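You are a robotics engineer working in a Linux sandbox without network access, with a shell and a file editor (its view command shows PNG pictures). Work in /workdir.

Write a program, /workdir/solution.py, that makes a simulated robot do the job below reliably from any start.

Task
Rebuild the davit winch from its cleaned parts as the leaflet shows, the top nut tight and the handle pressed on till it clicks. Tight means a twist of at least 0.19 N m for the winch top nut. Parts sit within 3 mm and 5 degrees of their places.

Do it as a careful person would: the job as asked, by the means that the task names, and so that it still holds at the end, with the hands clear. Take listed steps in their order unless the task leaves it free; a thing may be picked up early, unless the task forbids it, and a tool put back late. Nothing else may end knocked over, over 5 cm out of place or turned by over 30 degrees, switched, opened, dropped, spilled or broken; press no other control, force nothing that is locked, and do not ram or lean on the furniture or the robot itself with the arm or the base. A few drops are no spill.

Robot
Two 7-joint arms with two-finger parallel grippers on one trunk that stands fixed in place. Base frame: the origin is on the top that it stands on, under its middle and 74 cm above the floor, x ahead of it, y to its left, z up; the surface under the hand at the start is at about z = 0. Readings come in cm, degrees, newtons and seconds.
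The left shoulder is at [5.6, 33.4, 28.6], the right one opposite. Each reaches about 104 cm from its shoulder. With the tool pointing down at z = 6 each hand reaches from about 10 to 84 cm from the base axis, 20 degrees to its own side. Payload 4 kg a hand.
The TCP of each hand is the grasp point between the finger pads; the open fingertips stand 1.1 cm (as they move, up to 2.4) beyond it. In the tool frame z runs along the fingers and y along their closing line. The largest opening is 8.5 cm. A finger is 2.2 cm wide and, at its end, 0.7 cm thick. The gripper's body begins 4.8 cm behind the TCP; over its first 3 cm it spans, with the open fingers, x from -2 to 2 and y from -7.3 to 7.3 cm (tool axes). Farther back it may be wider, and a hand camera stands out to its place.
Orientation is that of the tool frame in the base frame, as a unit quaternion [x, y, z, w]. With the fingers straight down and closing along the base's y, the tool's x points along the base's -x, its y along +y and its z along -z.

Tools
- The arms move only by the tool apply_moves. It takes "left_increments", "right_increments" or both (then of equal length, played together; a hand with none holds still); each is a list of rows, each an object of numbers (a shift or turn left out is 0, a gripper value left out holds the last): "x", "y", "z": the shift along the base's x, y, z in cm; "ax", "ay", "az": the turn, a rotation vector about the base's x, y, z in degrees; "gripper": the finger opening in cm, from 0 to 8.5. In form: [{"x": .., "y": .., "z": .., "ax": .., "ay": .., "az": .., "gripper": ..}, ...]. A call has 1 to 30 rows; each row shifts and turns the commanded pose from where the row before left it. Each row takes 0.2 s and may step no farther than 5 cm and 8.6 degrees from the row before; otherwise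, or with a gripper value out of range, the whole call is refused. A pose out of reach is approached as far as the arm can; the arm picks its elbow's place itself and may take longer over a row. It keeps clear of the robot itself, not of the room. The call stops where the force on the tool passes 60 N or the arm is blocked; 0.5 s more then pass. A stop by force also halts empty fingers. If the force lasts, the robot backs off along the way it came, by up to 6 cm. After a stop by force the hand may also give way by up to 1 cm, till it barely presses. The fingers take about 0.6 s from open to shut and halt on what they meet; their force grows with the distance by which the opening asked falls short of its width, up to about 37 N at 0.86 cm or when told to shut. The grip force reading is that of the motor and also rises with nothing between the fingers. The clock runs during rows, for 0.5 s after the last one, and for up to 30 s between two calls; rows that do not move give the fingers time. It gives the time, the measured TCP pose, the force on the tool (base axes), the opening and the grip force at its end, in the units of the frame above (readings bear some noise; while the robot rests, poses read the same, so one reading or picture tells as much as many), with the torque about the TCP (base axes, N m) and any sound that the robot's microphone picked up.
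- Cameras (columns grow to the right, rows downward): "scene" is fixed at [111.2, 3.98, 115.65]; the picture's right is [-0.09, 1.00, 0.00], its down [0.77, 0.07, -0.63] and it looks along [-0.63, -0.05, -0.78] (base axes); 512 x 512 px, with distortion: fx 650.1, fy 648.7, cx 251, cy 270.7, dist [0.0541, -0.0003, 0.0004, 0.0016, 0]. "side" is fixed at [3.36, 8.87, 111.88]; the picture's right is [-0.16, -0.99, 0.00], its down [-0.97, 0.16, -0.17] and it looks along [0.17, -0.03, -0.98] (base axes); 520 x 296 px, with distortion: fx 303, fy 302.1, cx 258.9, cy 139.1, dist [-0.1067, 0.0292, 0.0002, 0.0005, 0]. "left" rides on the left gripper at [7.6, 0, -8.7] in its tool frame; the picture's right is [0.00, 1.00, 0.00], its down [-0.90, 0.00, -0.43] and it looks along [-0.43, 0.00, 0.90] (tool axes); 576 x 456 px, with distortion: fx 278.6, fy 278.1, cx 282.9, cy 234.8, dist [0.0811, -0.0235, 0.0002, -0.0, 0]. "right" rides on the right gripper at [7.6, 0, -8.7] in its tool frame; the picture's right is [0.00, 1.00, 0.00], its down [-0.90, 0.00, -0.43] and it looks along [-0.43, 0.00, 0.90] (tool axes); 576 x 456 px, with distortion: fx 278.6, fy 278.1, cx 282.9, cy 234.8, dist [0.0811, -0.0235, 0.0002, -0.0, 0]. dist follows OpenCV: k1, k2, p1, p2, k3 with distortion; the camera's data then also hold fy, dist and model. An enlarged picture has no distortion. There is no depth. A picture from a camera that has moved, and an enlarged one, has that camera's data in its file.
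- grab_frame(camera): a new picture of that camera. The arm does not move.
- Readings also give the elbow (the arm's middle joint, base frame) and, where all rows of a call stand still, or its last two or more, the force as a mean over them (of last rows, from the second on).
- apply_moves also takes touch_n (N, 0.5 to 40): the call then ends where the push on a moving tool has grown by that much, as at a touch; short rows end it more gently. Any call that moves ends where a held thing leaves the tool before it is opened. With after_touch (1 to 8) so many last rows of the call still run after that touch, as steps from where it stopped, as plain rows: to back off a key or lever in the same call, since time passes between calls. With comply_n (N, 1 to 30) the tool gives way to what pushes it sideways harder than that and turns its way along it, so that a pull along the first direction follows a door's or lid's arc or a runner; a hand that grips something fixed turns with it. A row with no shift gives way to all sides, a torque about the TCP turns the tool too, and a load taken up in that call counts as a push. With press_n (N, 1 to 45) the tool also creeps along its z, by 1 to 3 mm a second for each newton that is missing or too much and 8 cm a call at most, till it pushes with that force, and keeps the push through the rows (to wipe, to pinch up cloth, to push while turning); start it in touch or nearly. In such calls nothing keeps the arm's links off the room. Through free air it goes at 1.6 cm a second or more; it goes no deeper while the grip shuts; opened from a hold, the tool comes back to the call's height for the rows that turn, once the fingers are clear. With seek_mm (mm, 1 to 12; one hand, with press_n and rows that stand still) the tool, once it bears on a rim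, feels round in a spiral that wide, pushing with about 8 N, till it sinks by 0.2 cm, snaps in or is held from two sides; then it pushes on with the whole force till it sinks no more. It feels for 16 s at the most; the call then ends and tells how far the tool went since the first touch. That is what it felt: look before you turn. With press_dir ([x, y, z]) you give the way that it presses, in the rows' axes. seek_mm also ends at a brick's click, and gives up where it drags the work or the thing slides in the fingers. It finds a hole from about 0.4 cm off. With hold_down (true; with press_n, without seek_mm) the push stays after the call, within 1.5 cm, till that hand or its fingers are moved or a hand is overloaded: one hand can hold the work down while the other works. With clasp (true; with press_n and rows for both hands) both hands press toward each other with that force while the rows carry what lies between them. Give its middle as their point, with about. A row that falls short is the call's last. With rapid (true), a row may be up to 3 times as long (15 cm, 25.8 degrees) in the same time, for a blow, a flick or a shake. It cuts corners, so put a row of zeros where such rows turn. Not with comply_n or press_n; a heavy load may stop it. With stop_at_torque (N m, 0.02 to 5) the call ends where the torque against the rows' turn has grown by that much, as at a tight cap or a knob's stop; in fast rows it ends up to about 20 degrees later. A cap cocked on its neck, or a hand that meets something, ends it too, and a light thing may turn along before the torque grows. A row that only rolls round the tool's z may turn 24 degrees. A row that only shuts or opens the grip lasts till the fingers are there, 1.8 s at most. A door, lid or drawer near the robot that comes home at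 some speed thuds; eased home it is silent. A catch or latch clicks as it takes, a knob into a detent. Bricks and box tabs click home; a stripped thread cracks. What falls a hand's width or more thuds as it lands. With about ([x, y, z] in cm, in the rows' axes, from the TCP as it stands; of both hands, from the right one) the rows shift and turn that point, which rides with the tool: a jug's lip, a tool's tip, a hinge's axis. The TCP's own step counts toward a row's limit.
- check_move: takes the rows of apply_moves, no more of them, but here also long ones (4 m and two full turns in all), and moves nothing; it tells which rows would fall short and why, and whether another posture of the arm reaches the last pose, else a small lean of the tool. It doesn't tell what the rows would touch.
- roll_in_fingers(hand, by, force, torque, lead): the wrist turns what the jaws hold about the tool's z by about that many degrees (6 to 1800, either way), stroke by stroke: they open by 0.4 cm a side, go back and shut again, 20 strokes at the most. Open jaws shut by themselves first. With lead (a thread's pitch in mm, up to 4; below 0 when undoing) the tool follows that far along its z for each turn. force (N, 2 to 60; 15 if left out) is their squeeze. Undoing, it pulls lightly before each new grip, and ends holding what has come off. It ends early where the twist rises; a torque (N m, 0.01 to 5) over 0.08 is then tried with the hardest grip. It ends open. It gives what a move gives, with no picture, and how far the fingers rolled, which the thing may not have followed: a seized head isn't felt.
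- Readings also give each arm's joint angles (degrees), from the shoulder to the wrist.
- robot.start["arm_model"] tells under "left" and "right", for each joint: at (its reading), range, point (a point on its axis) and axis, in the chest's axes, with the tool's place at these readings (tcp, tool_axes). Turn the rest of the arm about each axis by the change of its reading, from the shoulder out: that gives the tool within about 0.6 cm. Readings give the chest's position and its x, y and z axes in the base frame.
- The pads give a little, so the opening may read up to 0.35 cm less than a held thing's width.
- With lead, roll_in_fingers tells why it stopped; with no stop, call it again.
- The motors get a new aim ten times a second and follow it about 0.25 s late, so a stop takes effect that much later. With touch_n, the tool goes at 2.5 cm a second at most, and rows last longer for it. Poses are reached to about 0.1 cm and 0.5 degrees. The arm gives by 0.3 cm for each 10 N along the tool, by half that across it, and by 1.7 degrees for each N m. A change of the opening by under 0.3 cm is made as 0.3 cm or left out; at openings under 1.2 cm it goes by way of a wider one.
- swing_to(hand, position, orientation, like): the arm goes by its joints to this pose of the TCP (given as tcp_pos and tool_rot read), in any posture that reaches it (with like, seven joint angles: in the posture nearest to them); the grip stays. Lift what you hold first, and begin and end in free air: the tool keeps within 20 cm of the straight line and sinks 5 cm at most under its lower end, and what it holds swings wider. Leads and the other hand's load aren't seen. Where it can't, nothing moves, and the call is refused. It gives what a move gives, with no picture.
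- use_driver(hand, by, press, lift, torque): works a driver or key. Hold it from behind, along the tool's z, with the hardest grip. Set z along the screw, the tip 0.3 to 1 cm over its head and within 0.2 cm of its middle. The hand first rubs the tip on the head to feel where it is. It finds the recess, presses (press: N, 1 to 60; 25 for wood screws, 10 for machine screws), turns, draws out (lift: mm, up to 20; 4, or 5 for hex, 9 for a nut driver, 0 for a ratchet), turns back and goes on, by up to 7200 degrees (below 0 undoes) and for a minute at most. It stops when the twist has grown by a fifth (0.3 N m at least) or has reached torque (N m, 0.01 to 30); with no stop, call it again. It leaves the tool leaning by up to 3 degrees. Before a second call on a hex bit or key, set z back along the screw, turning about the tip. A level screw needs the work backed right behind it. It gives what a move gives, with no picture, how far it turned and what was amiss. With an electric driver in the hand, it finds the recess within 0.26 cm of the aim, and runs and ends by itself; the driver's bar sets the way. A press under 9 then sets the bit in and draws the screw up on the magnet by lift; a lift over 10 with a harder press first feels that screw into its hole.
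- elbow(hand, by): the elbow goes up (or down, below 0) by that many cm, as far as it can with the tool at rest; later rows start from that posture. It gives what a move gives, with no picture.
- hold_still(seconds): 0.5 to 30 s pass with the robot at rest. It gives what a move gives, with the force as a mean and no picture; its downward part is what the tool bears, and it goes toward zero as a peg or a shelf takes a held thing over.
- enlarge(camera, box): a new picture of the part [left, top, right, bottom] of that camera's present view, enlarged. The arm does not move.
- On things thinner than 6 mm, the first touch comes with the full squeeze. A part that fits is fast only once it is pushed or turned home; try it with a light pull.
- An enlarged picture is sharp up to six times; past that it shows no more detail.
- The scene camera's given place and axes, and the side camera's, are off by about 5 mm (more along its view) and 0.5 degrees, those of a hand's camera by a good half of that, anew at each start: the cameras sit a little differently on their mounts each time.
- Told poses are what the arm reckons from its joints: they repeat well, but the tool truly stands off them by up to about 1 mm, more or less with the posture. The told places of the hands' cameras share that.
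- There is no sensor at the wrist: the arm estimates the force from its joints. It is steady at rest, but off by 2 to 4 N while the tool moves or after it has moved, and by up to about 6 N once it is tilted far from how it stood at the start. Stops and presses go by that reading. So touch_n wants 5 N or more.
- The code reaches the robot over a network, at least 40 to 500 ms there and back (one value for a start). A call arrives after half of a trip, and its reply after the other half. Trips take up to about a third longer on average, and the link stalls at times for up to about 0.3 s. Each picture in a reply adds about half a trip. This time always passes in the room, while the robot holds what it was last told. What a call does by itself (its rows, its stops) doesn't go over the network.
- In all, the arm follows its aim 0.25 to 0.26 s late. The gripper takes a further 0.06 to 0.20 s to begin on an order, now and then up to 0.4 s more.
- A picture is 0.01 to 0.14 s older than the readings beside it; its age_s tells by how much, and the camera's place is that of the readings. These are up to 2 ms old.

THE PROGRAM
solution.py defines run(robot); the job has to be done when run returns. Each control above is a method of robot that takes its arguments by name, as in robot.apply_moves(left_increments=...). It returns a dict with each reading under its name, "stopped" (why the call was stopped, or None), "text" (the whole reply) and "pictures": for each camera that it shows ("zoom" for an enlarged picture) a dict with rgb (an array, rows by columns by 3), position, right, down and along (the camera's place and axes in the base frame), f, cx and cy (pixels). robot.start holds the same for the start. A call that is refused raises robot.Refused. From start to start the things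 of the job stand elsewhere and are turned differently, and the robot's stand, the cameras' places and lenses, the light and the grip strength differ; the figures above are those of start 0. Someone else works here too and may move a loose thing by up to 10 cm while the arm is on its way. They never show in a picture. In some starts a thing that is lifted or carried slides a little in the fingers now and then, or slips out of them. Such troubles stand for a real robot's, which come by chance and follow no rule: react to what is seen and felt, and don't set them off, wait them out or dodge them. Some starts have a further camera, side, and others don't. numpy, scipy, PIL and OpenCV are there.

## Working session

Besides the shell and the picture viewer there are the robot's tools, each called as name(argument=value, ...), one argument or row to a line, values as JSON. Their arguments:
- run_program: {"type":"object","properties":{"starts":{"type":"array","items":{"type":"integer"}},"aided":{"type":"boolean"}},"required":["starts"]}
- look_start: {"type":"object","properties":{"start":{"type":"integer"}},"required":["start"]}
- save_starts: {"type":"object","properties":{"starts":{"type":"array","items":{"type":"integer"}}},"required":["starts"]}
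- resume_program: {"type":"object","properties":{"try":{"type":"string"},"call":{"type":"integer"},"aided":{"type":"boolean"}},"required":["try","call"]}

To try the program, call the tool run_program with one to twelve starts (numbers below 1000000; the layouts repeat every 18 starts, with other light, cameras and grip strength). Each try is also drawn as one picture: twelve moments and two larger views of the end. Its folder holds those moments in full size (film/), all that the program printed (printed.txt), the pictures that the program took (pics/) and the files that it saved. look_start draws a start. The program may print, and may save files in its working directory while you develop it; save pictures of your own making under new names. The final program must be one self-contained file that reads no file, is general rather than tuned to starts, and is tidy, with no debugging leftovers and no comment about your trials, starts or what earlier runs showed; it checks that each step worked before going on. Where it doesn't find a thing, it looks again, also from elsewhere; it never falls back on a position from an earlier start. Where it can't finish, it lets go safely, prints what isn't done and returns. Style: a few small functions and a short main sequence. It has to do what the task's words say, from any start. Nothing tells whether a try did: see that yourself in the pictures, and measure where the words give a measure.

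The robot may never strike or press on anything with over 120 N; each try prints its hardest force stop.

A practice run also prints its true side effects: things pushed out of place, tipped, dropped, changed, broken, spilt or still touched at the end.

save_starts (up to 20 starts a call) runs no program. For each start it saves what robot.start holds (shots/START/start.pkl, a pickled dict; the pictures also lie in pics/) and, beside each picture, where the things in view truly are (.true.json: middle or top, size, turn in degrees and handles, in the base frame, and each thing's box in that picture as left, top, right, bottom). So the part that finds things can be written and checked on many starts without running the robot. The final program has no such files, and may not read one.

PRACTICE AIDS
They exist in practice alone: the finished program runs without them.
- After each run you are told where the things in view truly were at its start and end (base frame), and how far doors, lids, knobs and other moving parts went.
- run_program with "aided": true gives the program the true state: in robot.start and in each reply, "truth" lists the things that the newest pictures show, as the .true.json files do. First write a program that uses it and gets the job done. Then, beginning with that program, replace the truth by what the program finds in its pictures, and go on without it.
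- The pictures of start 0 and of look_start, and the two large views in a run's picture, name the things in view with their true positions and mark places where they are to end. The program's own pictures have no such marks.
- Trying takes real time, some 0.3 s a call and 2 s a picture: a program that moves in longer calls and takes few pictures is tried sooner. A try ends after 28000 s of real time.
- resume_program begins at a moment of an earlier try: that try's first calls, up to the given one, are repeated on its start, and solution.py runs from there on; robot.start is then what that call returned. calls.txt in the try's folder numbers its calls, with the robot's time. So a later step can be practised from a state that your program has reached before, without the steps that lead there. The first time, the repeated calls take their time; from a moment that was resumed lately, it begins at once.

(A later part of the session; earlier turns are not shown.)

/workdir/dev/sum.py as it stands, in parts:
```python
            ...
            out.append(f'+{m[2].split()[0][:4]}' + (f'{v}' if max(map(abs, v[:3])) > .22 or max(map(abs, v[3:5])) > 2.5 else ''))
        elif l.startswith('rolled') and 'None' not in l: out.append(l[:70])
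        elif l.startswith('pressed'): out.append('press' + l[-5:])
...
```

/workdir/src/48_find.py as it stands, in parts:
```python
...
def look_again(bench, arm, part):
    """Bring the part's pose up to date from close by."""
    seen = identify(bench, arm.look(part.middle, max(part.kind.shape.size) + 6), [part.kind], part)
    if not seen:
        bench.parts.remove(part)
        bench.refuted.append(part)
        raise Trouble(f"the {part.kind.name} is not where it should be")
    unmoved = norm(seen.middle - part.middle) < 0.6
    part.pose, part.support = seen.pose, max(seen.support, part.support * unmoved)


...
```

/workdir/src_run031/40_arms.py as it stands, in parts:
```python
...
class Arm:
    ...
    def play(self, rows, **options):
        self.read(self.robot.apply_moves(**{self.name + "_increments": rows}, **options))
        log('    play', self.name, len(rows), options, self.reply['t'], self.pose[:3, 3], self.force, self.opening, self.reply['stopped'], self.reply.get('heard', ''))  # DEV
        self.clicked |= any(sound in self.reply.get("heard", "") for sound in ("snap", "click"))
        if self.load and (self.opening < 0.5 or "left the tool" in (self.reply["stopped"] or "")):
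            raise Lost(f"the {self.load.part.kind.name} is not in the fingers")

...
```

run_program(
  starts=[73,74,75,76,77,78,79,98,82,83,84,85],
)

```text
start 73: the program ran to its end; ended at 1645 s after 679 calls; force stops 0; side effects: none; picture: runs/032_start73/film.png
truly, at the start (base frame, cm): large winch gear middle [15.8, 15.0, 0.7], turned -147.0 degrees; small winch gear middle [21.9, 43.8, 1.9], turned -15.0 degrees; small winch gear middle [16.8, 8.5, 0.7], turned -77.0 degrees; small winch gear middle [28.2, 26.5, 1.9], turned -136.0 degrees; gear carrier middle [43.4, 22.9, 2.2], turned -135.0 degrees; winch pawl middle [49.4, 10.0, 1.9], turned 5.0 degrees; winch pawl middle [16.3, 30.6, 0.7], turned 140.0 degrees; winch pawl middle [16.2, 40.2, 0.7], turned 20.0 degrees; roller bearing middle [45.6, 33.4, 2.5], turned -90.0 degrees; bearing spacer middle [39.8, 41.6, 2.0], turned 36.0 degrees; roller bearing middle [46.6, 40.4, 2.5], turned -90.0 degrees; winch drum middle [44.0, -8.4, 6.4], turned -163.0 degrees; winch top plate middle [45.6, -25.6, 2.3], turned -90.0 degrees; winch top nut middle [36.4, -26.6, 1.8], turned 140.0 degrees; winch handle middle [25.6, -16.1, 4.9], turned -90.0 degrees; winch leaflet middle [63.8, -0.4, 13.3], turned -91.0 degrees
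truly, at the end (base frame, cm): large winch gear middle [35.6, 6.5, 3.9], turned 153.0 degrees; small winch gear middle [34.0, 9.2, 3.9], turned 176.0 degrees; small winch gear middle [33.9, 3.6, 3.9], turned -79.0 degrees; small winch gear middle [38.8, 6.4, 3.9], turned -154.0 degrees; gear carrier middle [35.6, 6.4, 5.6], turned -90.0 degrees; winch pawl middle [37.3, 9.3, 5.8], turned 149.0 degrees; winch pawl middle [37.2, 3.6, 5.8], turned 31.0 degrees; winch pawl middle [32.3, 6.5, 5.8], turned -89.0 degrees; roller bearing middle [35.6, 6.4, 7.8], turned -90.0 degrees; bearing spacer middle [35.6, 6.4, 9.9], turned 68.0 degrees; roller bearing middle [35.6, 6.4, 12.0], turned -91.0 degrees; winch drum middle [35.6, 6.4, 8.4], turned -165.0 degrees; winch top plate middle [35.6, 6.5, 13.9], turned -90.0 degrees; winch top nut middle [35.6, 6.4, 14.7], turned 90.0 degrees; winch handle middle [35.5, -1.1, 19.2], turned -91.0 degrees
The winch is rebuilt: the top nut is tight and the handle has clicked.

start 74: the program ran to its end; ended at 1775 s after 721 calls; force stops 0; side effects: none; picture: runs/032_start74/film.png
truly, at the start (base frame, cm): large winch gear middle [15.9, -16.4, 0.7], turned 39.0 degrees; small winch gear middle [23.6, 25.5, 1.9], turned 117.0 degrees; small winch gear middle [16.8, 9.0, 0.7], turned -91.0 degrees; small winch gear middle [32.3, 27.9, 1.9], turned 131.0 degrees; gear carrier middle [44.1, 7.9, 2.2], turned -78.0 degrees; winch pawl middle [45.8, -6.6, 1.9], turned -112.0 degrees; winch pawl middle [27.4, 13.1, 1.7], turned 155.0 degrees; winch pawl middle [15.9, 23.3, 0.7], turned 147.0 degrees; roller bearing middle [39.5, 18.9, 2.5], turned -35.0 degrees; bearing spacer middle [48.9, 19.8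, 2.0], turned -80.0 degrees; roller bearing middle [41.4, 25.5, 2.5], turned 155.0 degrees; winch drum middle [43.1, -27.6, 6.4], turned -90.0 degrees; winch top plate middle [45.6, -40.6, 2.3], turned -90.0 degrees; winch top nut middle [37.1, -42.4, 1.8], turned -100.0 degrees; winch handle middle [25.6, -31.1, 4.9], turned -90.0 degrees; winch pedestal middle [35.6, -8.6, 9.1], turned -90.0 degrees
truly, at the end (base frame, cm): large winch gear middle [35.6, -8.6, 3.9], turned 168.0 degrees; small winch gear middle [38.9, -8.6, 3.9], turned 138.0 degrees; small winch gear middle [34.0, -11.4, 3.9], turned -101.0 degrees; small winch gear middle [34.0, -5.7, 3.9], turned 63.0 degrees; gear carrier middle [35.6, -8.6, 5.6], turned -90.0 degrees; winch pawl middle [37.3, -5.8, 5.8], turned 151.0 degrees; winch pawl middle [32.3, -8.5, 5.8], turned -90.0 degrees; winch pawl middle [37.2, -11.5, 5.8], turned 30.0 degrees; roller bearing middle [35.6, -8.5, 12.0], turned -39.0 degrees; bearing spacer middle [35.6, -8.6, 9.9], turned -70.0 degrees; roller bearing middle [35.6, -8.6, 7.8], turned 157.0 degrees; winch drum middle [35.6, -8.5, 8.4], turned -91.0 degrees; winch top plate middle [35.6, -8.6, 13.9], turned -90.0 degrees; winch top nut middle [35.6, -8.6, 14.7], turned -150.0 degrees; winch handle middle [35.6, -16.1, 19.2], turned -90.0 degrees
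The winch is rebuilt: the top nut is tight and the handle has clicked.

start 75: the program ran to its end; ended at 1350 s after 599 calls; force stops 0; side effects: none; picture: runs/032_start75/film.png
truly, at the start (base frame, cm): large winch gear middle [25.6, 15.4, 1.9], turned -90.0 degrees; small winch gear middle [21.1, 26.9, 1.9], turned -164.0 degrees; small winch gear middle [30.9, 38.2, 1.9], turned -150.0 degrees; small winch gear middle [20.9, 36.2, 1.9], turned 44.0 degrees; gear carrier middle [44.1, 17.9, 2.2], turned -78.0 degrees; winch pawl middle [47.5, 4.8, 1.9], turned 15.0 degrees; winch pawl middle [17.0, 21.4, 0.7], turned -118.0 degrees; winch pawl middle [30.6, 34.6, 1.9], turned -7.0 degrees; roller bearing middle [42.1, 31.4, 2.5], turned 16.0 degrees; bearing spacer middle [48.8, 37.7, 2.0], turned 168.0 degrees; roller bearing middle [42.8, 38.1, 2.5], turned -67.0 degrees; winch drum middle [43.1, -17.6, 6.4], turned -90.0 degrees; winch top plate middle [45.6, -30.6, 2.3], turned -90.0 degrees; winch top nut middle [37.1, -30.6, 1.8], turned -90.0 degrees; winch handle middle [25.6, -21.1, 4.9], turned -90.0 degrees; winch pedestal middle [35.6, 1.4, 9.1], turned -90.0 degrees
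truly, at the end (base frame, cm): large winch gear middle [35.6, 1.4, 3.9], turned -106.0 degrees; small winch gear middle [38.8, 1.4, 3.9], turned -154.0 degrees; small winch gear middle [34.0, 4.3, 3.9], turned 63.0 degrees; small winch gear middle [33.9, -1.4, 3.9], turned -60.0 degrees; gear carrier middle [35.6, 1.4, 5.6], turned -90.0 degrees; winch pawl middle [32.3, 1.5, 5.8], turned -89.0 degrees; winch pawl middle [37.3, 4.2, 5.8], turned 151.0 degrees; roller bearing middle [35.6, 1.4, 7.8], turned 15.0 degrees; bearing spacer middle [35.6, 1.4, 9.9], turned -165.0 degrees; roller bearing middle [35.6, 1.4, 12.0], turned -51.0 degrees; winch drum middle [35.6, 1.4, 8.4], turned -87.0 degrees; winch top plate middle [35.6, 1.4, 13.9], turned -89.0 degrees; winch top nut middle [35.6, 1.4, 14.7], turned -138.0 degrees; winch handle middle [35.6, -6.1, 19.2], turned -90.0 degrees
The winch is rebuilt: the top nut is tight and the handle has clicked.

start 76: the program ran to its end; ended at 1740 s after 736 calls; force stops 0; side effects: none; picture: runs/032_start76/film.png
truly, at the start (base frame, cm): large winch gear middle [25.6, 15.4, 1.9], turned -90.0 degrees; small winch gear middle [16.7, 33.0, 0.7], turned 23.0 degrees; small winch gear middle [25.9, 40.0, 2.2], turned 163.0 degrees; small winch gear middle [31.4, 25.9, 1.9], turned 14.0 degrees; gear carrier middle [44.1, 17.9, 2.2], turned -78.0 degrees; winch pawl middle [49.4, 9.7, 1.9], turned 21.0 degrees; winch pawl middle [20.2, 26.6, 1.9], turned 47.0 degrees; winch pawl middle [15.7, 38.0, 0.5], turned -68.0 degrees; roller bearing middle [47.7, 29.6, 2.5], turned -55.0 degrees; bearing spacer middle [32.8, 35.4, 2.0], turned 9.0 degrees; roller bearing middle [41.6, 39.4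, 2.7], turned -149.0 degrees; winch drum middle [44.8, -12.1, 6.4], turned 176.0 degrees; winch top plate middle [45.6, -30.6, 2.3], turned -90.0 degrees; winch top nut middle [35.6, -25.1, 1.8], turned 119.0 degrees; winch handle middle [25.6, -21.1, 4.9], turned -90.0 degrees; winch pedestal middle [35.6, 1.4, 9.1], turned -90.0 degrees
truly, at the end (base frame, cm): large winch gear middle [35.5, 1.4, 3.9], turned -105.0 degrees; small winch gear middle [33.9, -1.4, 3.9], turned -79.0 degrees; small winch gear middle [34.0, 4.2, 3.9], turned 108.0 degrees; small winch gear middle [38.8, 1.4, 3.9], turned 3.0 degrees; gear carrier middle [35.6, 1.4, 5.6], turned -90.0 degrees; winch pawl middle [37.3, 4.2, 5.8], turned 151.0 degrees; winch pawl middle [32.3, 1.5, 5.8], turned -89.0 degrees; winch pawl middle [37.2, -1.4, 5.8], turned 30.0 degrees; roller bearing middle [35.6, 1.4, 7.8], turned -52.0 degrees; bearing spacer middle [35.5, 1.4, 9.9], turned 10.0 degrees; roller bearing middle [35.6, 1.5, 12.0], turned -158.0 degrees; winch drum middle [35.6, 1.5, 8.4], turned -178.0 degrees; winch top plate middle [35.6, 1.4, 13.9], turned -98.0 degrees; winch top nut middle [35.6, 1.4, 14.7], turned 66.0 degrees; winch handle middle [35.5, -6.1, 19.2], turned -91.0 degrees
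truly, parts that move: watermaker pressure knob turns from 0 (shut) to 180 (open) degrees: 0 at the start, 0 to 0 on the way, 0 at the end
The winch is rebuilt: the top nut is tight and the handle has clicked.

start 77: the program ran to its end; ended at 1414 s after 639 calls; force stops 0; side effects: none; picture: runs/032_start77/film.png
truly, at the start (base frame, cm): large winch gear middle [10.2, -10.0, 0.7], turned 77.0 degrees; small winch gear middle [11.2, 26.0, 0.7], turned -37.0 degrees; small winch gear middle [27.5, 27.0, 1.9], turned 94.0 degrees; small winch gear middle [23.1, 26.8, 1.9], turned -149.0 degrees; gear carrier middle [37.8, 8.0, 2.2], turned 107.0 degrees; winch pawl middle [28.7, 6.2, 1.9], turned -20.0 degrees; winch pawl middle [15.1, 21.0, 1.9], turned -93.0 degrees; winch pawl middle [15.5, 0.2, 1.9], turned -86.0 degrees; roller bearing middle [40.3, 19.5, 2.5], turned -11.0 degrees; bearing spacer middle [33.6, 21.2, 2.0], turned -173.0 degrees; roller bearing middle [50.9, 17.0, 1.3], turned 3.0 degrees; winch drum middle [38.7, -25.7, 6.4], turned -5.0 degrees; winch top plate middle [40.6, -40.6, 2.3], turned -90.0 degrees; winch top nut middle [30.5, -35.6, 1.8], turned -59.0 degrees; winch handle middle [20.6, -31.1, 4.9], turned -90.0 degrees; winch pedestal middle [30.6, -8.6, 9.1], turned -90.0 degrees
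truly, at the end (base frame, cm): large winch gear middle [30.5, -8.6, 3.9], turned 67.0 degrees; small winch gear middle [28.9, -11.4, 3.9], turned -79.0 degrees; small winch gear middle [33.8, -8.5, 3.9], turned 138.0 degrees; small winch gear middle [29.0, -5.8, 3.9], turned 18.0 degrees; gear carrier middle [30.6, -8.6, 5.6], turned -90.0 degrees; winch pawl middle [32.3, -5.8, 5.8], turned 151.0 degrees; winch pawl middle [32.2, -11.5, 5.8], turned 31.0 degrees; winch pawl middle [27.3, -8.5, 5.8], turned -89.0 degrees; roller bearing middle [30.6, -8.5, 7.8], turned -14.0 degrees; bearing spacer middle [30.6, -8.6, 9.9], turned -172.0 degrees; roller bearing middle [30.6, -8.6, 12.0], turned 0.0 degrees; winch drum middle [30.6, -8.5, 8.4], turned -5.0 degrees; winch top plate middle [30.6, -8.6, 13.9], turned -90.0 degrees; winch top nut middle [30.6, -8.6, 14.7], turned -107.0 degrees; winch handle middle [30.6, -16.1, 19.2], turned -90.0 degrees
The winch is rebuilt: the top nut is tight and the handle has clicked.

start 78: the program ran to its end; ended at 1323 s after 642 calls; force stops 0; side effects: none; picture: runs/032_start78/film.png
truly, at the start (base frame, cm): large winch gear middle [16.1, 32.0, 0.7], turned 32.0 degrees; small winch gear middle [21.8, 39.2, 1.9], turned 117.0 degrees; small winch gear middle [31.6, 27.0, 1.9], turned -80.0 degrees; small winch gear middle [27.3, 34.5, 1.9], turned 50.0 degrees; gear carrier middle [41.2, 19.6, 2.2], turned -179.0 degrees; winch pawl middle [46.3, 7.8, 1.9], turned 78.0 degrees; winch pawl middle [16.9, 4.2, 0.7], turned -55.0 degrees; winch pawl middle [33.6, 29.7, 1.9], turned 30.0 degrees; roller bearing middle [55.0, 35.3, 1.3], turned 94.0 degrees; bearing spacer middle [39.3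, 38.5, 2.0], turned -46.0 degrees; roller bearing middle [47.8, 39.6, 2.8], turned 140.0 degrees; winch drum middle [43.1, -17.6, 6.4], turned -90.0 degrees; winch top plate middle [45.6, -30.6, 2.3], turned -90.0 degrees; winch top nut middle [55.1, -30.7, 0.6], turned 100.0 degrees; winch handle middle [25.6, -21.1, 4.9], turned -90.0 degrees; winch leaflet middle [63.4, -2.1, 13.3], turned -89.0 degrees
truly, at the end (base frame, cm): large winch gear middle [35.6, 1.5, 3.9], turned 24.0 degrees; small winch gear middle [33.9, -1.4, 3.9], turned -79.0 degrees; small winch gear middle [34.0, 4.2, 3.9], turned 176.0 degrees; small winch gear middle [38.8, 1.4, 3.9], turned 26.0 degrees; gear carrier middle [35.6, 1.4, 5.6], turned 150.0 degrees; winch pawl middle [32.3, 1.5, 5.8], turned -89.0 degrees; winch pawl middle [37.2, -1.5, 5.8], turned 30.0 degrees; winch pawl middle [37.2, 4.2, 5.8], turned 151.0 degrees; roller bearing middle [35.6, 1.4, 12.0], turned 91.0 degrees; bearing spacer middle [35.6, 1.4, 9.9], turned -29.0 degrees; roller bearing middle [35.6, 1.5, 7.8], turned 158.0 degrees; winch drum middle [35.6, 1.5, 8.4], turned -92.0 degrees; winch top plate middle [35.6, 1.4, 13.9], turned -90.0 degrees; winch top nut middle [35.6, 1.4, 14.7], turned 54.0 degrees; winch handle middle [35.6, -6.1, 19.2], turned -90.0 degrees
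The winch is rebuilt: the top nut is tight and the handle has clicked.

start 79: the program ran to its end; ended at 2037 s after 1232 calls; force stops 0; side effects: none; picture: runs/032_start79/film.png
truly, at the start (base frame, cm): large winch gear middle [16.1, 30.7, 0.7], turned 65.0 degrees; small winch gear middle [16.8, 10.5, 0.7], turned 5.0 degrees; small winch gear middle [23.9, 37.9, 1.9], turned -124.0 degrees; small winch gear middle [15.8, 25.0, 0.7], turned -151.0 degrees; gear carrier middle [44.1, 17.9, 2.2], turned -78.0 degrees; winch pawl middle [33.7, 16.2, 1.9], turned -20.0 degrees; winch pawl middle [16.1, -1.6, 0.5], turned 78.0 degrees; winch pawl middle [26.6, 38.1, 1.9], turned 148.0 degrees; roller bearing middle [43.0, 28.7, 2.5], turned -27.0 degrees; bearing spacer middle [38.4, 38.4, 2.0], turned -137.0 degrees; roller bearing middle [46.6, 35.4, 2.5], turned -90.0 degrees; winch drum middle [43.1, -17.6, 6.4], turned -90.0 degrees; winch top plate middle [45.6, -30.6, 2.3], turned -90.0 degrees; winch top nut middle [37.0, -26.1, 1.8], turned 31.0 degrees; winch handle middle [25.6, -21.1, 4.9], turned -90.0 degrees; winch pedestal middle [35.6, 1.4, 9.1], turned -90.0 degrees
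truly, at the end (base frame, cm): large winch gear middle [35.6, 1.4, 3.9], turned -92.0 degrees; small winch gear middle [34.0, -1.4, 3.9], turned 11.0 degrees; small winch gear middle [38.9, 1.4, 3.9], turned -154.0 degrees; small winch gear middle [34.0, 4.2, 3.9], turned -26.0 degrees; gear carrier middle [35.6, 1.4, 5.6], turned -90.0 degrees; winch pawl middle [32.3, 1.5, 5.8], turned -90.0 degrees; winch pawl middle [37.1, -1.5, 5.8], turned 31.0 degrees; winch pawl middle [37.4, 4.2, 5.8], turned 150.0 degrees; roller bearing middle [35.6, 1.4, 7.8], turned -30.0 degrees; bearing spacer middle [35.6, 1.4, 9.9], turned -135.0 degrees; roller bearing middle [35.6, 1.4, 12.0], turned -75.0 degrees; winch drum middle [35.6, 1.5, 8.4], turned -73.0 degrees; winch top plate middle [35.6, 1.4, 13.9], turned -89.0 degrees; winch top nut middle [35.6, 1.4, 14.7], turned -18.0 degrees; winch handle middle [35.5, -6.1, 19.2], turned -91.0 degrees
The winch is rebuilt: the top nut is tight and the handle has clicked.

start 98: the program ran to its end; ended at 1693 s after 944 calls; force stops 0; side effects: none; picture: runs/032_start98/film.png
truly, at the start (base frame, cm): large winch gear middle [25.6, 15.4, 1.9], turned -90.0 degrees; small winch gear middle [24.3, 29.4, 1.9], turned -108.0 degrees; small winch gear middle [31.3, 26.9, 1.9], turned 121.0 degrees; small winch gear middle [28.4, 33.2, 1.9], turned -67.0 degrees; gear carrier middle [42.4, 16.6, 2.2], turned 83.0 degrees; winch pawl middle [48.7, 6.5, 1.9], turned 102.0 degrees; winch pawl middle [31.5, 37.4, 1.9], turned -152.0 degrees; roller bearing middle [55.4, 33.6, 1.3], turned -53.0 degrees; bearing spacer middle [42.5, 24.9, 2.0], turned -171.0 degrees; roller bearing middle [42.6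, 37.4, 2.5], turned -125.0 degrees; winch drum middle [42.7, -15.8, 6.4], turned 85.0 degrees; winch top plate middle [45.6, -30.6, 2.3], turned -90.0 degrees; winch top nut middle [54.9, -28.9, 0.6], turned -143.0 degrees; winch handle middle [25.6, -21.1, 4.9], turned -90.0 degrees; winch pedestal middle [35.6, 1.4, 9.1], turned -90.0 degrees; winch work board middle [35.6, 1.4, 1.4], turned -90.0 degrees
truly, at the end (base frame, cm): large winch gear middle [35.6, 1.4, 3.9], turned -106.0 degrees; small winch gear middle [34.0, -1.4, 3.9], turned -169.0 degrees; small winch gear middle [34.0, 4.2, 3.9], turned 40.0 degrees; small winch gear middle [38.8, 1.4, 3.9], turned -42.0 degrees; gear carrier middle [35.6, 1.4, 5.6], turned 30.0 degrees; winch pawl middle [32.3, 1.5, 5.8], turned -90.0 degrees; winch pawl middle [37.3, 4.2, 5.8], turned 150.0 degrees; roller bearing middle [35.6, 1.5, 7.8], turned -53.0 degrees; bearing spacer middle [35.6, 1.4, 9.9], turned -172.0 degrees; roller bearing middle [35.6, 1.4, 12.0], turned -128.0 degrees; winch drum middle [35.6, 1.5, 8.4], turned 82.0 degrees; winch top plate middle [35.6, 1.4, 13.9], turned -90.0 degrees; winch top nut middle [35.6, 1.4, 14.7], turned 163.0 degrees; winch handle middle [35.6, -6.1, 19.2], turned -90.0 degrees
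The winch is rebuilt: the top nut is tight and the handle has clicked.

start 82: the program ran to its end; ended at 1870 s after 859 calls; force stops 0; side effects: none; picture: runs/032_start82/film.png
truly, at the start (base frame, cm): large winch gear middle [30.8, 36.5, 1.9], turned 112.0 degrees; small winch gear middle [16.4, 40.0, 0.7], turned 154.0 degrees; small winch gear middle [30.0, 43.8, 1.9], turned 23.0 degrees; small winch gear middle [16.2, 8.7, 0.7], turned 39.0 degrees; gear carrier middle [44.1, 22.9, 2.2], turned -78.0 degrees; winch pawl middle [33.7, 21.2, 1.9], turned -20.0 degrees; winch pawl middle [19.5, 39.2, 2.2], turned -147.0 degrees; winch pawl middle [16.7, 19.0, 0.7], turned -125.0 degrees; roller bearing middle [41.0, 36.3, 2.5], turned 141.0 degrees; bearing spacer middle [38.6, 40.4, 2.0], turned -90.0 degrees; roller bearing middle [46.9, 39.1, 2.5], turned 86.0 degrees; winch drum middle [43.1, -12.6, 6.4], turned -90.0 degrees; winch top plate middle [45.6, -25.6, 2.3], turned -90.0 degrees; winch top nut middle [55.0, -27.2, 0.6], turned -4.0 degrees; winch handle middle [25.6, -16.1, 4.9], turned -90.0 degrees; winch leaflet middle [63.0, 5.0, 13.3], turned -90.0 degrees
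truly, at the end (base frame, cm): large winch gear middle [35.6, 6.4, 3.9], turned 98.0 degrees; small winch gear middle [34.0, 3.6, 3.9], turned 124.0 degrees; small winch gear middle [38.8, 6.5, 3.9], turned -42.0 degrees; small winch gear middle [34.0, 9.3, 3.9], turned 176.0 degrees; gear carrier middle [35.6, 6.4, 5.6], turned -90.0 degrees; winch pawl middle [37.3, 9.2, 5.8], turned 150.0 degrees; winch pawl middle [37.1, 3.5, 5.8], turned 31.0 degrees; winch pawl middle [32.3, 6.4, 5.8], turned -90.0 degrees; roller bearing middle [35.6, 6.5, 7.8], turned 142.0 degrees; bearing spacer middle [35.6, 6.4, 9.9], turned -76.0 degrees; roller bearing middle [35.6, 6.5, 12.0], turned 89.0 degrees; winch drum middle [35.6, 6.5, 8.4], turned -84.0 degrees; winch top plate middle [35.6, 6.4, 13.9], turned -89.0 degrees; winch top nut middle [35.6, 6.4, 14.7], turned -53.0 degrees; winch handle middle [35.6, -1.1, 19.2], turned -90.0 degrees
truly, parts that move: watermaker seacock turns from 0 (shut) to 90 (open) degrees: -0 at the start, -0 to -0 on the way, -0 at the end
The winch is rebuilt: the top nut is tight and the handle has clicked.

start 83: the program ran to its end; ended at 1506 s after 671 calls; force stops 0; side effects: none; picture: runs/032_start83/film.png
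truly, at the start (base frame, cm): large winch gear middle [25.0, 9.0, 1.9], turned -90.0 degrees; small winch gear middle [47.0, 28.9, 2.4], turned 55.0 degrees; small winch gear middle [28.0, 31.9, 1.9], turned 72.0 degrees; small winch gear middle [23.7, 28.9, 2.4], turned 102.0 degrees; gear carrier middle [43.5, 11.5, 2.2], turned -78.0 degrees; winch pawl middle [33.1, 9.8, 1.9], turned -20.0 degrees; winch pawl middle [27.5, 28.1, 1.9], turned -162.0 degrees; winch pawl middle [33.0, 23.3, 1.9], turned 30.0 degrees; roller bearing middle [42.3, 29.4, 2.5], turned -141.0 degrees; bearing spacer middle [54.6, 26.6, 0.8], turned 56.0 degrees; roller bearing middle [33.1, 32.4, 2.5], turned 101.0 degrees; winch drum middle [42.5, -24.0, 6.4], turned -90.0 degrees; winch top plate middle [45.0, -37.0, 2.3], turned -90.0 degrees; winch top nut middle [55.3, -30.8, 0.6], turned 51.0 degrees; winch handle middle [25.0, -27.5, 4.9], turned -90.0 degrees; winch leaflet middle [63.0, -5.0, 13.3], turned -90.0 degrees
truly, at the end (base frame, cm): large winch gear middle [35.0, -5.0, 3.9], turned 38.0 degrees; small winch gear middle [33.4, -2.2, 3.9], turned -162.0 degrees; small winch gear middle [38.2, -5.0, 3.9], turned -176.0 degrees; small winch gear middle [33.4, -7.8, 3.9], turned 162.0 degrees; gear carrier middle [35.0, -5.0, 5.6], turned -91.0 degrees; winch pawl middle [31.8, -4.9, 5.8], turned -91.0 degrees; winch pawl middle [36.6, -7.9, 5.8], turned 30.0 degrees; winch pawl middle [36.8, -2.2, 5.8], turned 151.0 degrees; roller bearing middle [35.0, -5.0, 7.8], turned -128.0 degrees; bearing spacer middle [35.0, -5.0, 9.9], turned 7.0 degrees; roller bearing middle [35.0, -5.0, 12.0], turned 93.0 degrees; winch drum middle [35.0, -5.0, 8.4], turned -90.0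 degrees; winch top plate middle [35.0, -5.0, 13.9], turned -89.0 degrees; winch top nut middle [35.0, -5.0, 14.7], turned -12.0 degrees; winch handle middle [35.0, -12.5, 19.2], turned -90.0 degrees
The winch is rebuilt: the top nut is tight and the handle has clicked.

start 84: the program ran to its end; ended at 1469 s after 646 calls; force stops 0; side effects: none; picture: runs/032_start84/film.png
truly, at the start (base frame, cm): large winch gear middle [16.1, 2.3, 0.7], turned -32.0 degrees; small winch gear middle [28.6, 37.6, 1.9], turned -171.0 degrees; small winch gear middle [21.3, 34.2, 1.9], turned 177.0 degrees; small winch gear middle [20.1, 29.5, 1.9], turned 0.0 degrees; gear carrier middle [44.1, 17.9, 2.2], turned -78.0 degrees; winch pawl middle [33.7, 16.2, 1.9], turned -20.0 degrees; winch pawl middle [20.0, 24.9, 1.9], turned 90.0 degrees; winch pawl middle [37.1, 10.7, 1.7], turned -82.0 degrees; roller bearing middle [45.7, 30.0, 2.5], turned -114.0 degrees; bearing spacer middle [44.7, 39.2, 2.2], turned -15.0 degrees; roller bearing middle [55.4, 36.8, 1.3], turned -44.0 degrees; winch drum middle [43.1, -17.6, 6.4], turned -90.0 degrees; winch top plate middle [45.6, -30.6, 2.3], turned -90.0 degrees; winch top nut middle [39.1, -40.7, 0.6], turned 76.0 degrees; winch handle middle [25.6, -21.1, 4.9], turned -90.0 degrees; winch leaflet middle [63.8, -4.7, 13.3], turned -91.0 degrees
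truly, at the end (base frame, cm): large winch gear middle [35.6, 1.4, 3.9], turned -148.0 degrees; small winch gear middle [38.9, 1.4, 3.9], turned -154.0 degrees; small winch gear middle [34.0, 4.2, 3.9], turned 18.0 degrees; small winch gear middle [34.0, -1.4, 3.9], turned -124.0 degrees; gear carrier middle [35.6, 1.4, 5.6], turned -90.0 degrees; winch pawl middle [32.3, 1.4, 5.8], turned -89.0 degrees; winch pawl middle [37.1, -1.5, 5.8], turned 31.0 degrees; roller bearing middle [35.6, 1.5, 7.8], turned -113.0 degrees; bearing spacer middle [35.6, 1.4, 9.9], turned 16.0 degrees; roller bearing middle [35.6, 1.4, 12.0], turned -60.0 degrees; winch drum middle [35.6, 1.5, 8.4], turned -91.0 degrees; winch top plate middle [35.6, 1.4, 13.9], turned -90.0 degrees; winch top nut middle [35.6, 1.4, 14.7], turned 31.0 degrees; winch handle middle [35.6, -6.1, 19.2], turned -90.0 degrees; watermaker pressure knob middle [59.8, -71.0, 39.0], turned to 0.0 degrees (shut 0.0, open 180.0)
truly, parts that move: watermaker pressure knob turns from 0 (shut) to 180 (open) degrees: 0 at the start, 0 to 0 on the way, 0 at the end; watermaker seacock turns from 0 (shut) to 90 (open) degrees: -0 at the start, -0 to -0 on the way, -0 at the end
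The winch is rebuilt: the top nut is tight and the handle has clicked.

start 85: the program ran to its end; ended at 1537 s after 668 calls; force stops 0; side effects: none; picture: runs/032_start85/film.png
truly, at the start (base frame, cm): large winch gear middle [10.6, 6.7, 0.7], turned 122.0 degrees; small winch gear middle [27.3, 32.3, 1.9], turned 115.0 degrees; small winch gear middle [10.9, 23.1, 0.7], turned -80.0 degrees; small winch gear middle [16.0, 29.9, 1.9], turned 129.0 degrees; gear carrier middle [40.5, 17.1, 2.2], turned -87.0 degrees; winch pawl middle [28.7, 11.2, 1.9], turned -20.0 degrees; winch pawl middle [20.2, 34.7, 1.9], turned 10.0 degrees; winch pawl middle [15.8, 19.5, 1.9], turned -145.0 degrees; roller bearing middle [35.0, 28.5, 2.5], turned 153.0 degrees; bearing spacer middle [35.0, 32.5, 2.0], turned 8.0 degrees; roller bearing middle [42.0, 33.8, 2.5], turned 1.0 degrees; winch drum middle [38.1, -22.6, 6.4], turned -90.0 degrees; winch top plate middle [40.6, -35.6, 2.3], turned -90.0 degrees; winch top nut middle [30.6, -30.5, 1.8], turned 75.0 degrees; winch handle middle [20.6, -26.1, 4.9], turned -90.0 degrees; winch pedestal middle [30.6, -3.6, 9.1], turned -90.0 degrees
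truly, at the end (base frame, cm): large winch gear middle [30.6, -3.6, 3.9], turned 9.0 degrees; small winch gear middle [29.0, -0.8, 3.9], turned 18.0 degrees; small winch gear middle [29.0, -6.4, 3.9], turned 169.0 degrees; small winch gear middle [33.9, -3.6, 3.9], turned 138.0 degrees; gear carrier middle [30.5, -3.6, 5.6], turned -90.0 degrees; winch pawl middle [32.3, -0.8, 5.8], turned 151.0 degrees; roller bearing middle [30.6, -3.6, 7.8], turned 149.0 degrees; bearing spacer middle [30.6, -3.6, 9.9], turned 17.0 degrees; roller bearing middle [30.6, -3.6, 12.0], turned -1.0 degrees; winch drum middle [30.6, -3.7, 8.4], turned -90.0 degrees; winch top plate middle [30.6, -3.6, 13.9], turned -91.0 degrees; winch top nut middle [30.6, -3.6, 14.7], turned 29.0 degrees; winch handle middle [30.5, -11.1, 19.2], turned -90.0 degrees
The winch is rebuilt: the top nut is tight and the handle has clicked.
```

```bash
cd /workdir; cp -r src src_run032; sed -i "s/out.append(l\[:70\])/out.append('tight' if 'torque' in l else l)/" dev/sum.py; python3 dev/sum.py 032 | sed 's/The winch is rebuilt.*//; s/TROUBLE the/T/g; s/is not in the fingers/out/g; s/is not where it should be/gone/g; s/call //g'
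```

```text
== 032_start73 
   SURVEY 15 lacks [] 90 | aside large gear | TROUBLE no steady way to the large gear was found 122 | +larg | +smal | +smal | aside small gear | +smal | +carr | +pawl | aside pawl | +pawl | aside drum | aside pawl | +pawl | +bear | +spac | +bear | +drum[0.23, -0.03, -0.02, -0.33, -0.35, 175.99] | +top | tight | +top | +hand | press True
== 032_start74 
   SURVEY 15 lacks [] 90 | aside large gear | +larg | +smal | +smal | aside small gear | +smal | +carr | aside pawl | T pawl out 310 | aside pawl | +pawl | aside pawl | +pawl | aside pawl | +pawl | +bear | +spac | +bear | +drum | +top | tight | tight | +top | aside handle | +hand | pressFalse | press True
== 032_start75 
   SURVEY 15 lacks [] 93 | +larg | +smal | +smal | +smal | +carr | +pawl | +pawl | aside pawl | T pawl out 296 | +pawl | +bear | +spac | +bear | +drum | +top | tight | tight | +top | +hand | press True
== 032_start76 
   SURVEY 15 lacks ['drum'] 92 | +larg | +smal | LOST the small gear out 158 [30.41 8.02 22.04] | T small gear gone 165 | +smal | SHORT | +smal | +carr | +pawl | aside pawl | +pawl | aside drum | aside pawl | T pawl out 378 | aside pawl | +pawl | SHORT | +bear | +spac | +bear | +drum | +top | tight | tight | +top | T handle out 693 | +hand | press True
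== 032_start77 
   SURVEY 15 lacks [] 98 | aside large gear | +larg | +smal | +smal | aside small gear | T small gear out 197 | +smal | +carr | +pawl | aside pawl | aside pawl | +pawl | aside pawl | +pawl | +bear | +spac | +bear | +drum | +top | tight | tight | +top | +hand | pressFalse | press True
== 032_start78 
   SURVEY 15 lacks ['pawl'] 99 | aside large gear | +larg | +smal | +smal | +smal | +carr | +pawl | aside pawl | +pawl | aside pawl | +pawl | +bear | +spac | +bear | +drum | +top | tight | tight | +top | +hand | press True
== 032_start79 
   SURVEY 15 lacks [] 93 | aside large gear | +larg | +smal | +smal | aside small gear | +smal | +carr | +pawl | +pawl | aside pawl | aside pawl | +pawl | +bear | +spac | +bear | T drum out 471 | LOST the drum out 494 [37.75 -4.21 29.57] | T drum gone 501 | TROUBLE no drum is within reach 535 | TROUBLE no drum is within reach 579 | TROUBLE no drum is within reach 627 | TROUBLE no drum is within reach 675 | TROUBLE no drum is within reach 732 | TROUBLE no drum is within reach 787 | TROUBLE no drum is within reach 842 | TROUBLE no drum is within reach 898 | TROUBLE no drum is within reach 955 | TROUBLE no drum is within reach 1010 | +drum | +top | tight | tight | +top | +hand | pressFalse | press True
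== 032_start82 
   SURVEY 15 lacks ['large gear'] 98 | +larg | +smal | T small gear out 244 | aside small gear | +smal | aside small gear | +smal | T carrier out 357 | +carr | +pawl | aside pawl | aside pawl | +pawl | TROUBLE no pawl is within reach 491 | aside pawl | aside pawl | +pawl | +bear | +spac | +bear | +drum | +top | tight | tight | +top | T handle out 818 | +hand | pressFalse | press True
== 032_start83 
   SURVEY 15 lacks [] 94 | +larg | +smal | aside small gear | LOST the small gear out 184 [31.28 3.39 22.01] | T small gear gone 191 | +smal | aside small gear | +smal | +carr | +pawl | +pawl | aside pawl | +pawl | +bear | +spac | +bear | +drum | T top plate out 514 | +top | tight | tight | +top | +hand | press True
== 032_start84 
   SURVEY 15 lacks [] 92 | aside large gear | +larg | +smal | +smal | SHORT | +smal | +carr | +pawl | +pawl | aside pawl | aside pawl | +pawl | +bear | +spac | +bear | +drum | +top | tight | tight | +top | +hand | press True
== 032_start85 
   SURVEY 15 lacks [] 94 | aside large gear | +larg | +smal | +smal | SWING | +smal | LOST the carrier out 243 [32.26 -0.78 21.95] | T carrier gone 250 | +carr | +pawl | SHORT | +pawl | aside pawl | +pawl | +bear | +spac | T bearing out 453 | +bear | +drum | +top | tight | tight | +top | +hand | pressFalse | press True
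== 032_start98 
   SURVEY 14 lacks ['pawl'] 99 | +larg | T small gear out 137 | T fingers met something at the small gear 156 | +smal | +smal | +smal | LOST the carrier out 261 [36.38 2.56 22.09] | SHORT | T carrier gone 273 | +carr | +pawl | aside pawl | +pawl | aside bearing | aside pawl | T pawl gone 489 | TROUBLE no pawl is within reach 528 | SWING | SWING | SWING | SWING | SWING | T arm does not get there 648 | SWING | SWING | SWING | +pawl | +bear | +spac | +bear | +drum | +top | tight | tight | +top | +hand | press True
```

```bash
cd /workdir && grep -v '^    play' runs/032_start79/log.txt | sed -n '/call 471/,/RESULT.*drum/p' | cut -c1-170 | head -70
```

```text
TROUBLE the drum is not in the fingers call 471
  found 479 drum 0.62 [ 42.95 -17.62   6.38] lean 0 yaw 179 None | drum:0.62 ev 22.59
PLAN direct drum right 0.73 [ 42.95 -17.62   6.38] tilt 0 w 5.80 yaw 179 -180 [35.63  1.39 13.89] call 479 t 944.10
  found 484 drum 0.62 [ 42.91 -17.67   6.4 ] lean 0 yaw 177 None | drum:0.62 drum:0.62 ev 21.09
  gripped 5.75 5.80
LOST the drum is not in the fingers call 494 [37.75 -4.21 29.57]
  reject 501 drum 0.07 [31.63  3.5   8.4 ] lean 0 yaw 179 None | drum:0.13 drum:0.07 drum:0.12 ev -5.05
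TROUBLE the drum is not where it should be call 501
  reject 507 drum 0.31 [ 39.99 -10.13   6.66] lean 4 yaw -6 None | drum:0.24 ev 3.63
TROUBLE no drum is within reach call 535
  reject 557 drum 0.29 [ 40.01 -10.2    6.65] lean 3 yaw -5 None | drum:0.23 ev 2.58
TROUBLE no drum is within reach call 579
  reject 588 drum 0.07 [69.65 28.22  5.23] lean 0 yaw 2 None | drum:0.07 drum:0.07 ev -6.42
  reject 597 drum 0.36 [ 40.06 -10.24   6.62] lean 3 yaw -8 None | drum:0.29 ev 6.42
  reject 602 drum 0.09 [35.84 -5.58  7.26] lean 0 yaw 0 None | drum:0.09 drum:0.06 ev -6.00
  reject 613 drum 0.08 [ 41.57 -15.26   6.43] lean 0 yaw 2 None | drum:0.06 drum:0.08 ev -10.40
  reject 614 drum 0.08 [ 45.94 -30.79   7.33] lean 0 yaw -4 None | drum:0.08 drum:0.07 ev -10.42
  reject 623 drum 0.14 [ 46.04 -30.94   8.06] lean 1 yaw -6 None | drum:0.10 drum:0.07 ev -7.01
TROUBLE no drum is within reach call 627
  reject 640 drum 0.10 [ 40.1  -11.51   7.06] lean 7 yaw 4 None | drum:0.08 drum:0.07 ev -6.64
  reject 641 drum 0.07 [ 45.85 -30.94   7.33] lean 0 yaw 1 None | drum:0.07 drum:0.05 ev -10.84
  reject 650 drum 0.14 [ 46.06 -30.86   8.07] lean 1 yaw 1 None | drum:0.08 drum:0.08 ev -7.07
  found nothing [ 45.43 -39.97   6.43]
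  reject 656 drum 0.37 [ 40.02 -10.04   6.65] lean 4 yaw 3 None | drum:0.26 ev 7.14
  reject 675 drum 0.07 [69.7  28.13  5.23] lean 0 yaw -178 None | drum:0.07 drum:0.07 ev -6.27
TROUBLE no drum is within reach call 675
  found nothing [27.46 42.75  6.43]
  found nothing [29.66 42.75  6.43]
  reject 686 drum 0.07 [67.92 28.24  5.23] lean 0 yaw 179 None | drum:0.07 drum:0.06 ev -7.71
  reject 687 drum 0.07 [68.5  31.17  5.23] lean 0 yaw 0 None | drum:0.07 drum:0.07 ev -7.31
  reject 696 drum 0.32 [ 40.13 -10.25   6.65] lean 3 yaw -167 None | drum:0.26 ev 4.17
  reject 701 drum 0.11 [ 1.58 12.26  5.23] lean 0 yaw -177 None | drum:0.11 drum:0.07 ev -2.79
  reject 702 drum 0.11 [ 1.92 15.29  5.23] lean 0 yaw -176 None | drum:0.11 drum:0.09 ev -4.04
  reject 708 drum 0.06 [12.65 46.54  5.23] lean 0 yaw 178 None | drum:0.08 drum:0.06 ev -10.10
  reject 715 drum 0.06 [ 44.75 -31.01   7.33] lean 0 yaw 179 None | drum:0.06 drum:0.05 ev -11.86
  reject 716 drum 0.09 [ 41.49 -15.44   6.43] lean 0 yaw 176 None | drum:0.07 drum:0.09 ev -6.28
  reject 725 drum 0.14 [ 45.89 -30.88   8.1 ] lean 1 yaw 7 None | drum:0.09 drum:0.07 ev -7.04
  found nothing [ 45.29 -40.     6.43]
  reject 731 drum 0.06 [ 14.66 -46.53   5.23] lean 0 yaw -178 None | drum:0.06 drum:0.06 ev -10.71
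  reject 732 drum 0.07 [ 13.98 -46.53   5.23] lean 0 yaw -3 None | drum:0.07 drum:0.05 ev -10.58
TROUBLE no drum is within reach call 732
  reject 737 drum 0.05 [ 16.47 -46.53   5.23] lean 0 yaw -3 None | drum:0.05 drum:0.06 ev -10.73
  reject 738 drum 0.06 [ 13.81 -46.49   5.23] lean 0 yaw -179 None | drum:0.06 drum:0.04 ev -10.98
  reject 743 drum 0.06 [ 33.82 -19.71   6.43] lean 0 yaw -180 None | drum:0.06 drum:0.06 ev -10.04
  reject 744 drum 0.08 [ 35.82 -15.66   6.43] lean 0 yaw 0 None | drum:0.08 drum:0.06 ev -7.41
  reject 749 drum 0.07 [ 45.84 -30.87   7.33] lean 0 yaw 5 None | drum:0.07 drum:0.06 ev -10.63
  reject 750 drum 0.07 [ 39.37 -12.91   6.43] lean 0 yaw 177 None | drum:0.07 drum:0.07 ev -8.93
  reject 759 drum 0.14 [ 46.04 -30.84   8.04] lean 1 yaw 1 None | drum:0.09 drum:0.08 ev -6.89
  reject 760 drum 0.07 [ 44.49 -44.08   5.23] lean 0 yaw 178 None | drum:0.07 drum:0.06 ev -9.35
  reject 765 drum 0.30 [ 40.07 -10.05   6.65] lean 4 yaw -4 None | drum:0.21 ev 3.23
  found nothing [15.51 13.1   6.43]
  reject 777 drum 0.08 [ 4.4  20.43  5.23] lean 0 yaw -2 None | drum:0.06 drum:0.08 ev -5.57
  reject 786 drum 0.07 [68.19 28.25  5.23] lean 0 yaw -7 None | drum:0.07 drum:0.06 ev -7.56
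  reject 787 drum 0.07 [69.45 28.21  5.23] lean 0 yaw 178 None | drum:0.07 drum:0.07 ev -6.69
TROUBLE no drum is within reach call 787
  found nothing [29.32 39.72  6.43]
  reject 797 drum 0.07 [69.42 28.25  5.23] lean 0 yaw 178 None | drum:0.07 drum:0.07 ev -6.67
  reject 798 drum 0.08 [63.98 24.5   5.23] lean 0 yaw 179 None | drum:0.08 drum:0.07 ev -8.58
  reject 803 drum 0.06 [10.48 18.21  5.23] lean 0 yaw -1 None | drum:0.06 drum:0.05 ev -10.08
  reject 804 drum 0.09 [ 4.97 13.96  5.23] lean 0 yaw -179 None | drum:0.09 drum:0.08 ev -8.48
  found 809 drum 0.43 [ 40.13 -10.09   6.66] lean 4 yaw -2 None | drum:0.29 ev 10.98
  reject 814 drum 0.09 [31.55  4.19  6.49] lean 2 yaw -1 None | drum:0.09 drum:0.06 ev -6.52
  reject 825 drum 0.07 [ 45.8  -30.97   7.33] lean 0 yaw 3 None | drum:0.07 drum:0.06 ev -10.90
  reject 826 drum 0.06 [ 39.56 -12.39   6.43] lean 0 yaw 1 None | drum:0.06 drum:0.06 ev -9.84
  reject 835 drum 0.14 [ 46.03 -30.86   8.05] lean 0 yaw 0 None | drum:0.09 drum:0.07 ev -7.02
  reject 836 drum 0.07 [ 44.5  -44.1    5.23] lean 0 yaw 179 None | drum:0.07 drum:0.07 ev -9.56
  reject 841 drum 0.06 [ 14.51 -46.69   5.97] lean 9 yaw 1 None | drum:0.05 drum:0.05 ev -10.77
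  reject 842 drum 0.06 [ 14.98 -41.9    6.03] lean 10 yaw -3 None | drum:0.07 drum:0.04 ev -10.94
TROUBLE no drum is within reach call 842
  reject 847 drum 0.06 [ 14.51 -46.52   5.92] lean 8 yaw 178 None | drum:0.05 drum:0.06 ev -10.97
```

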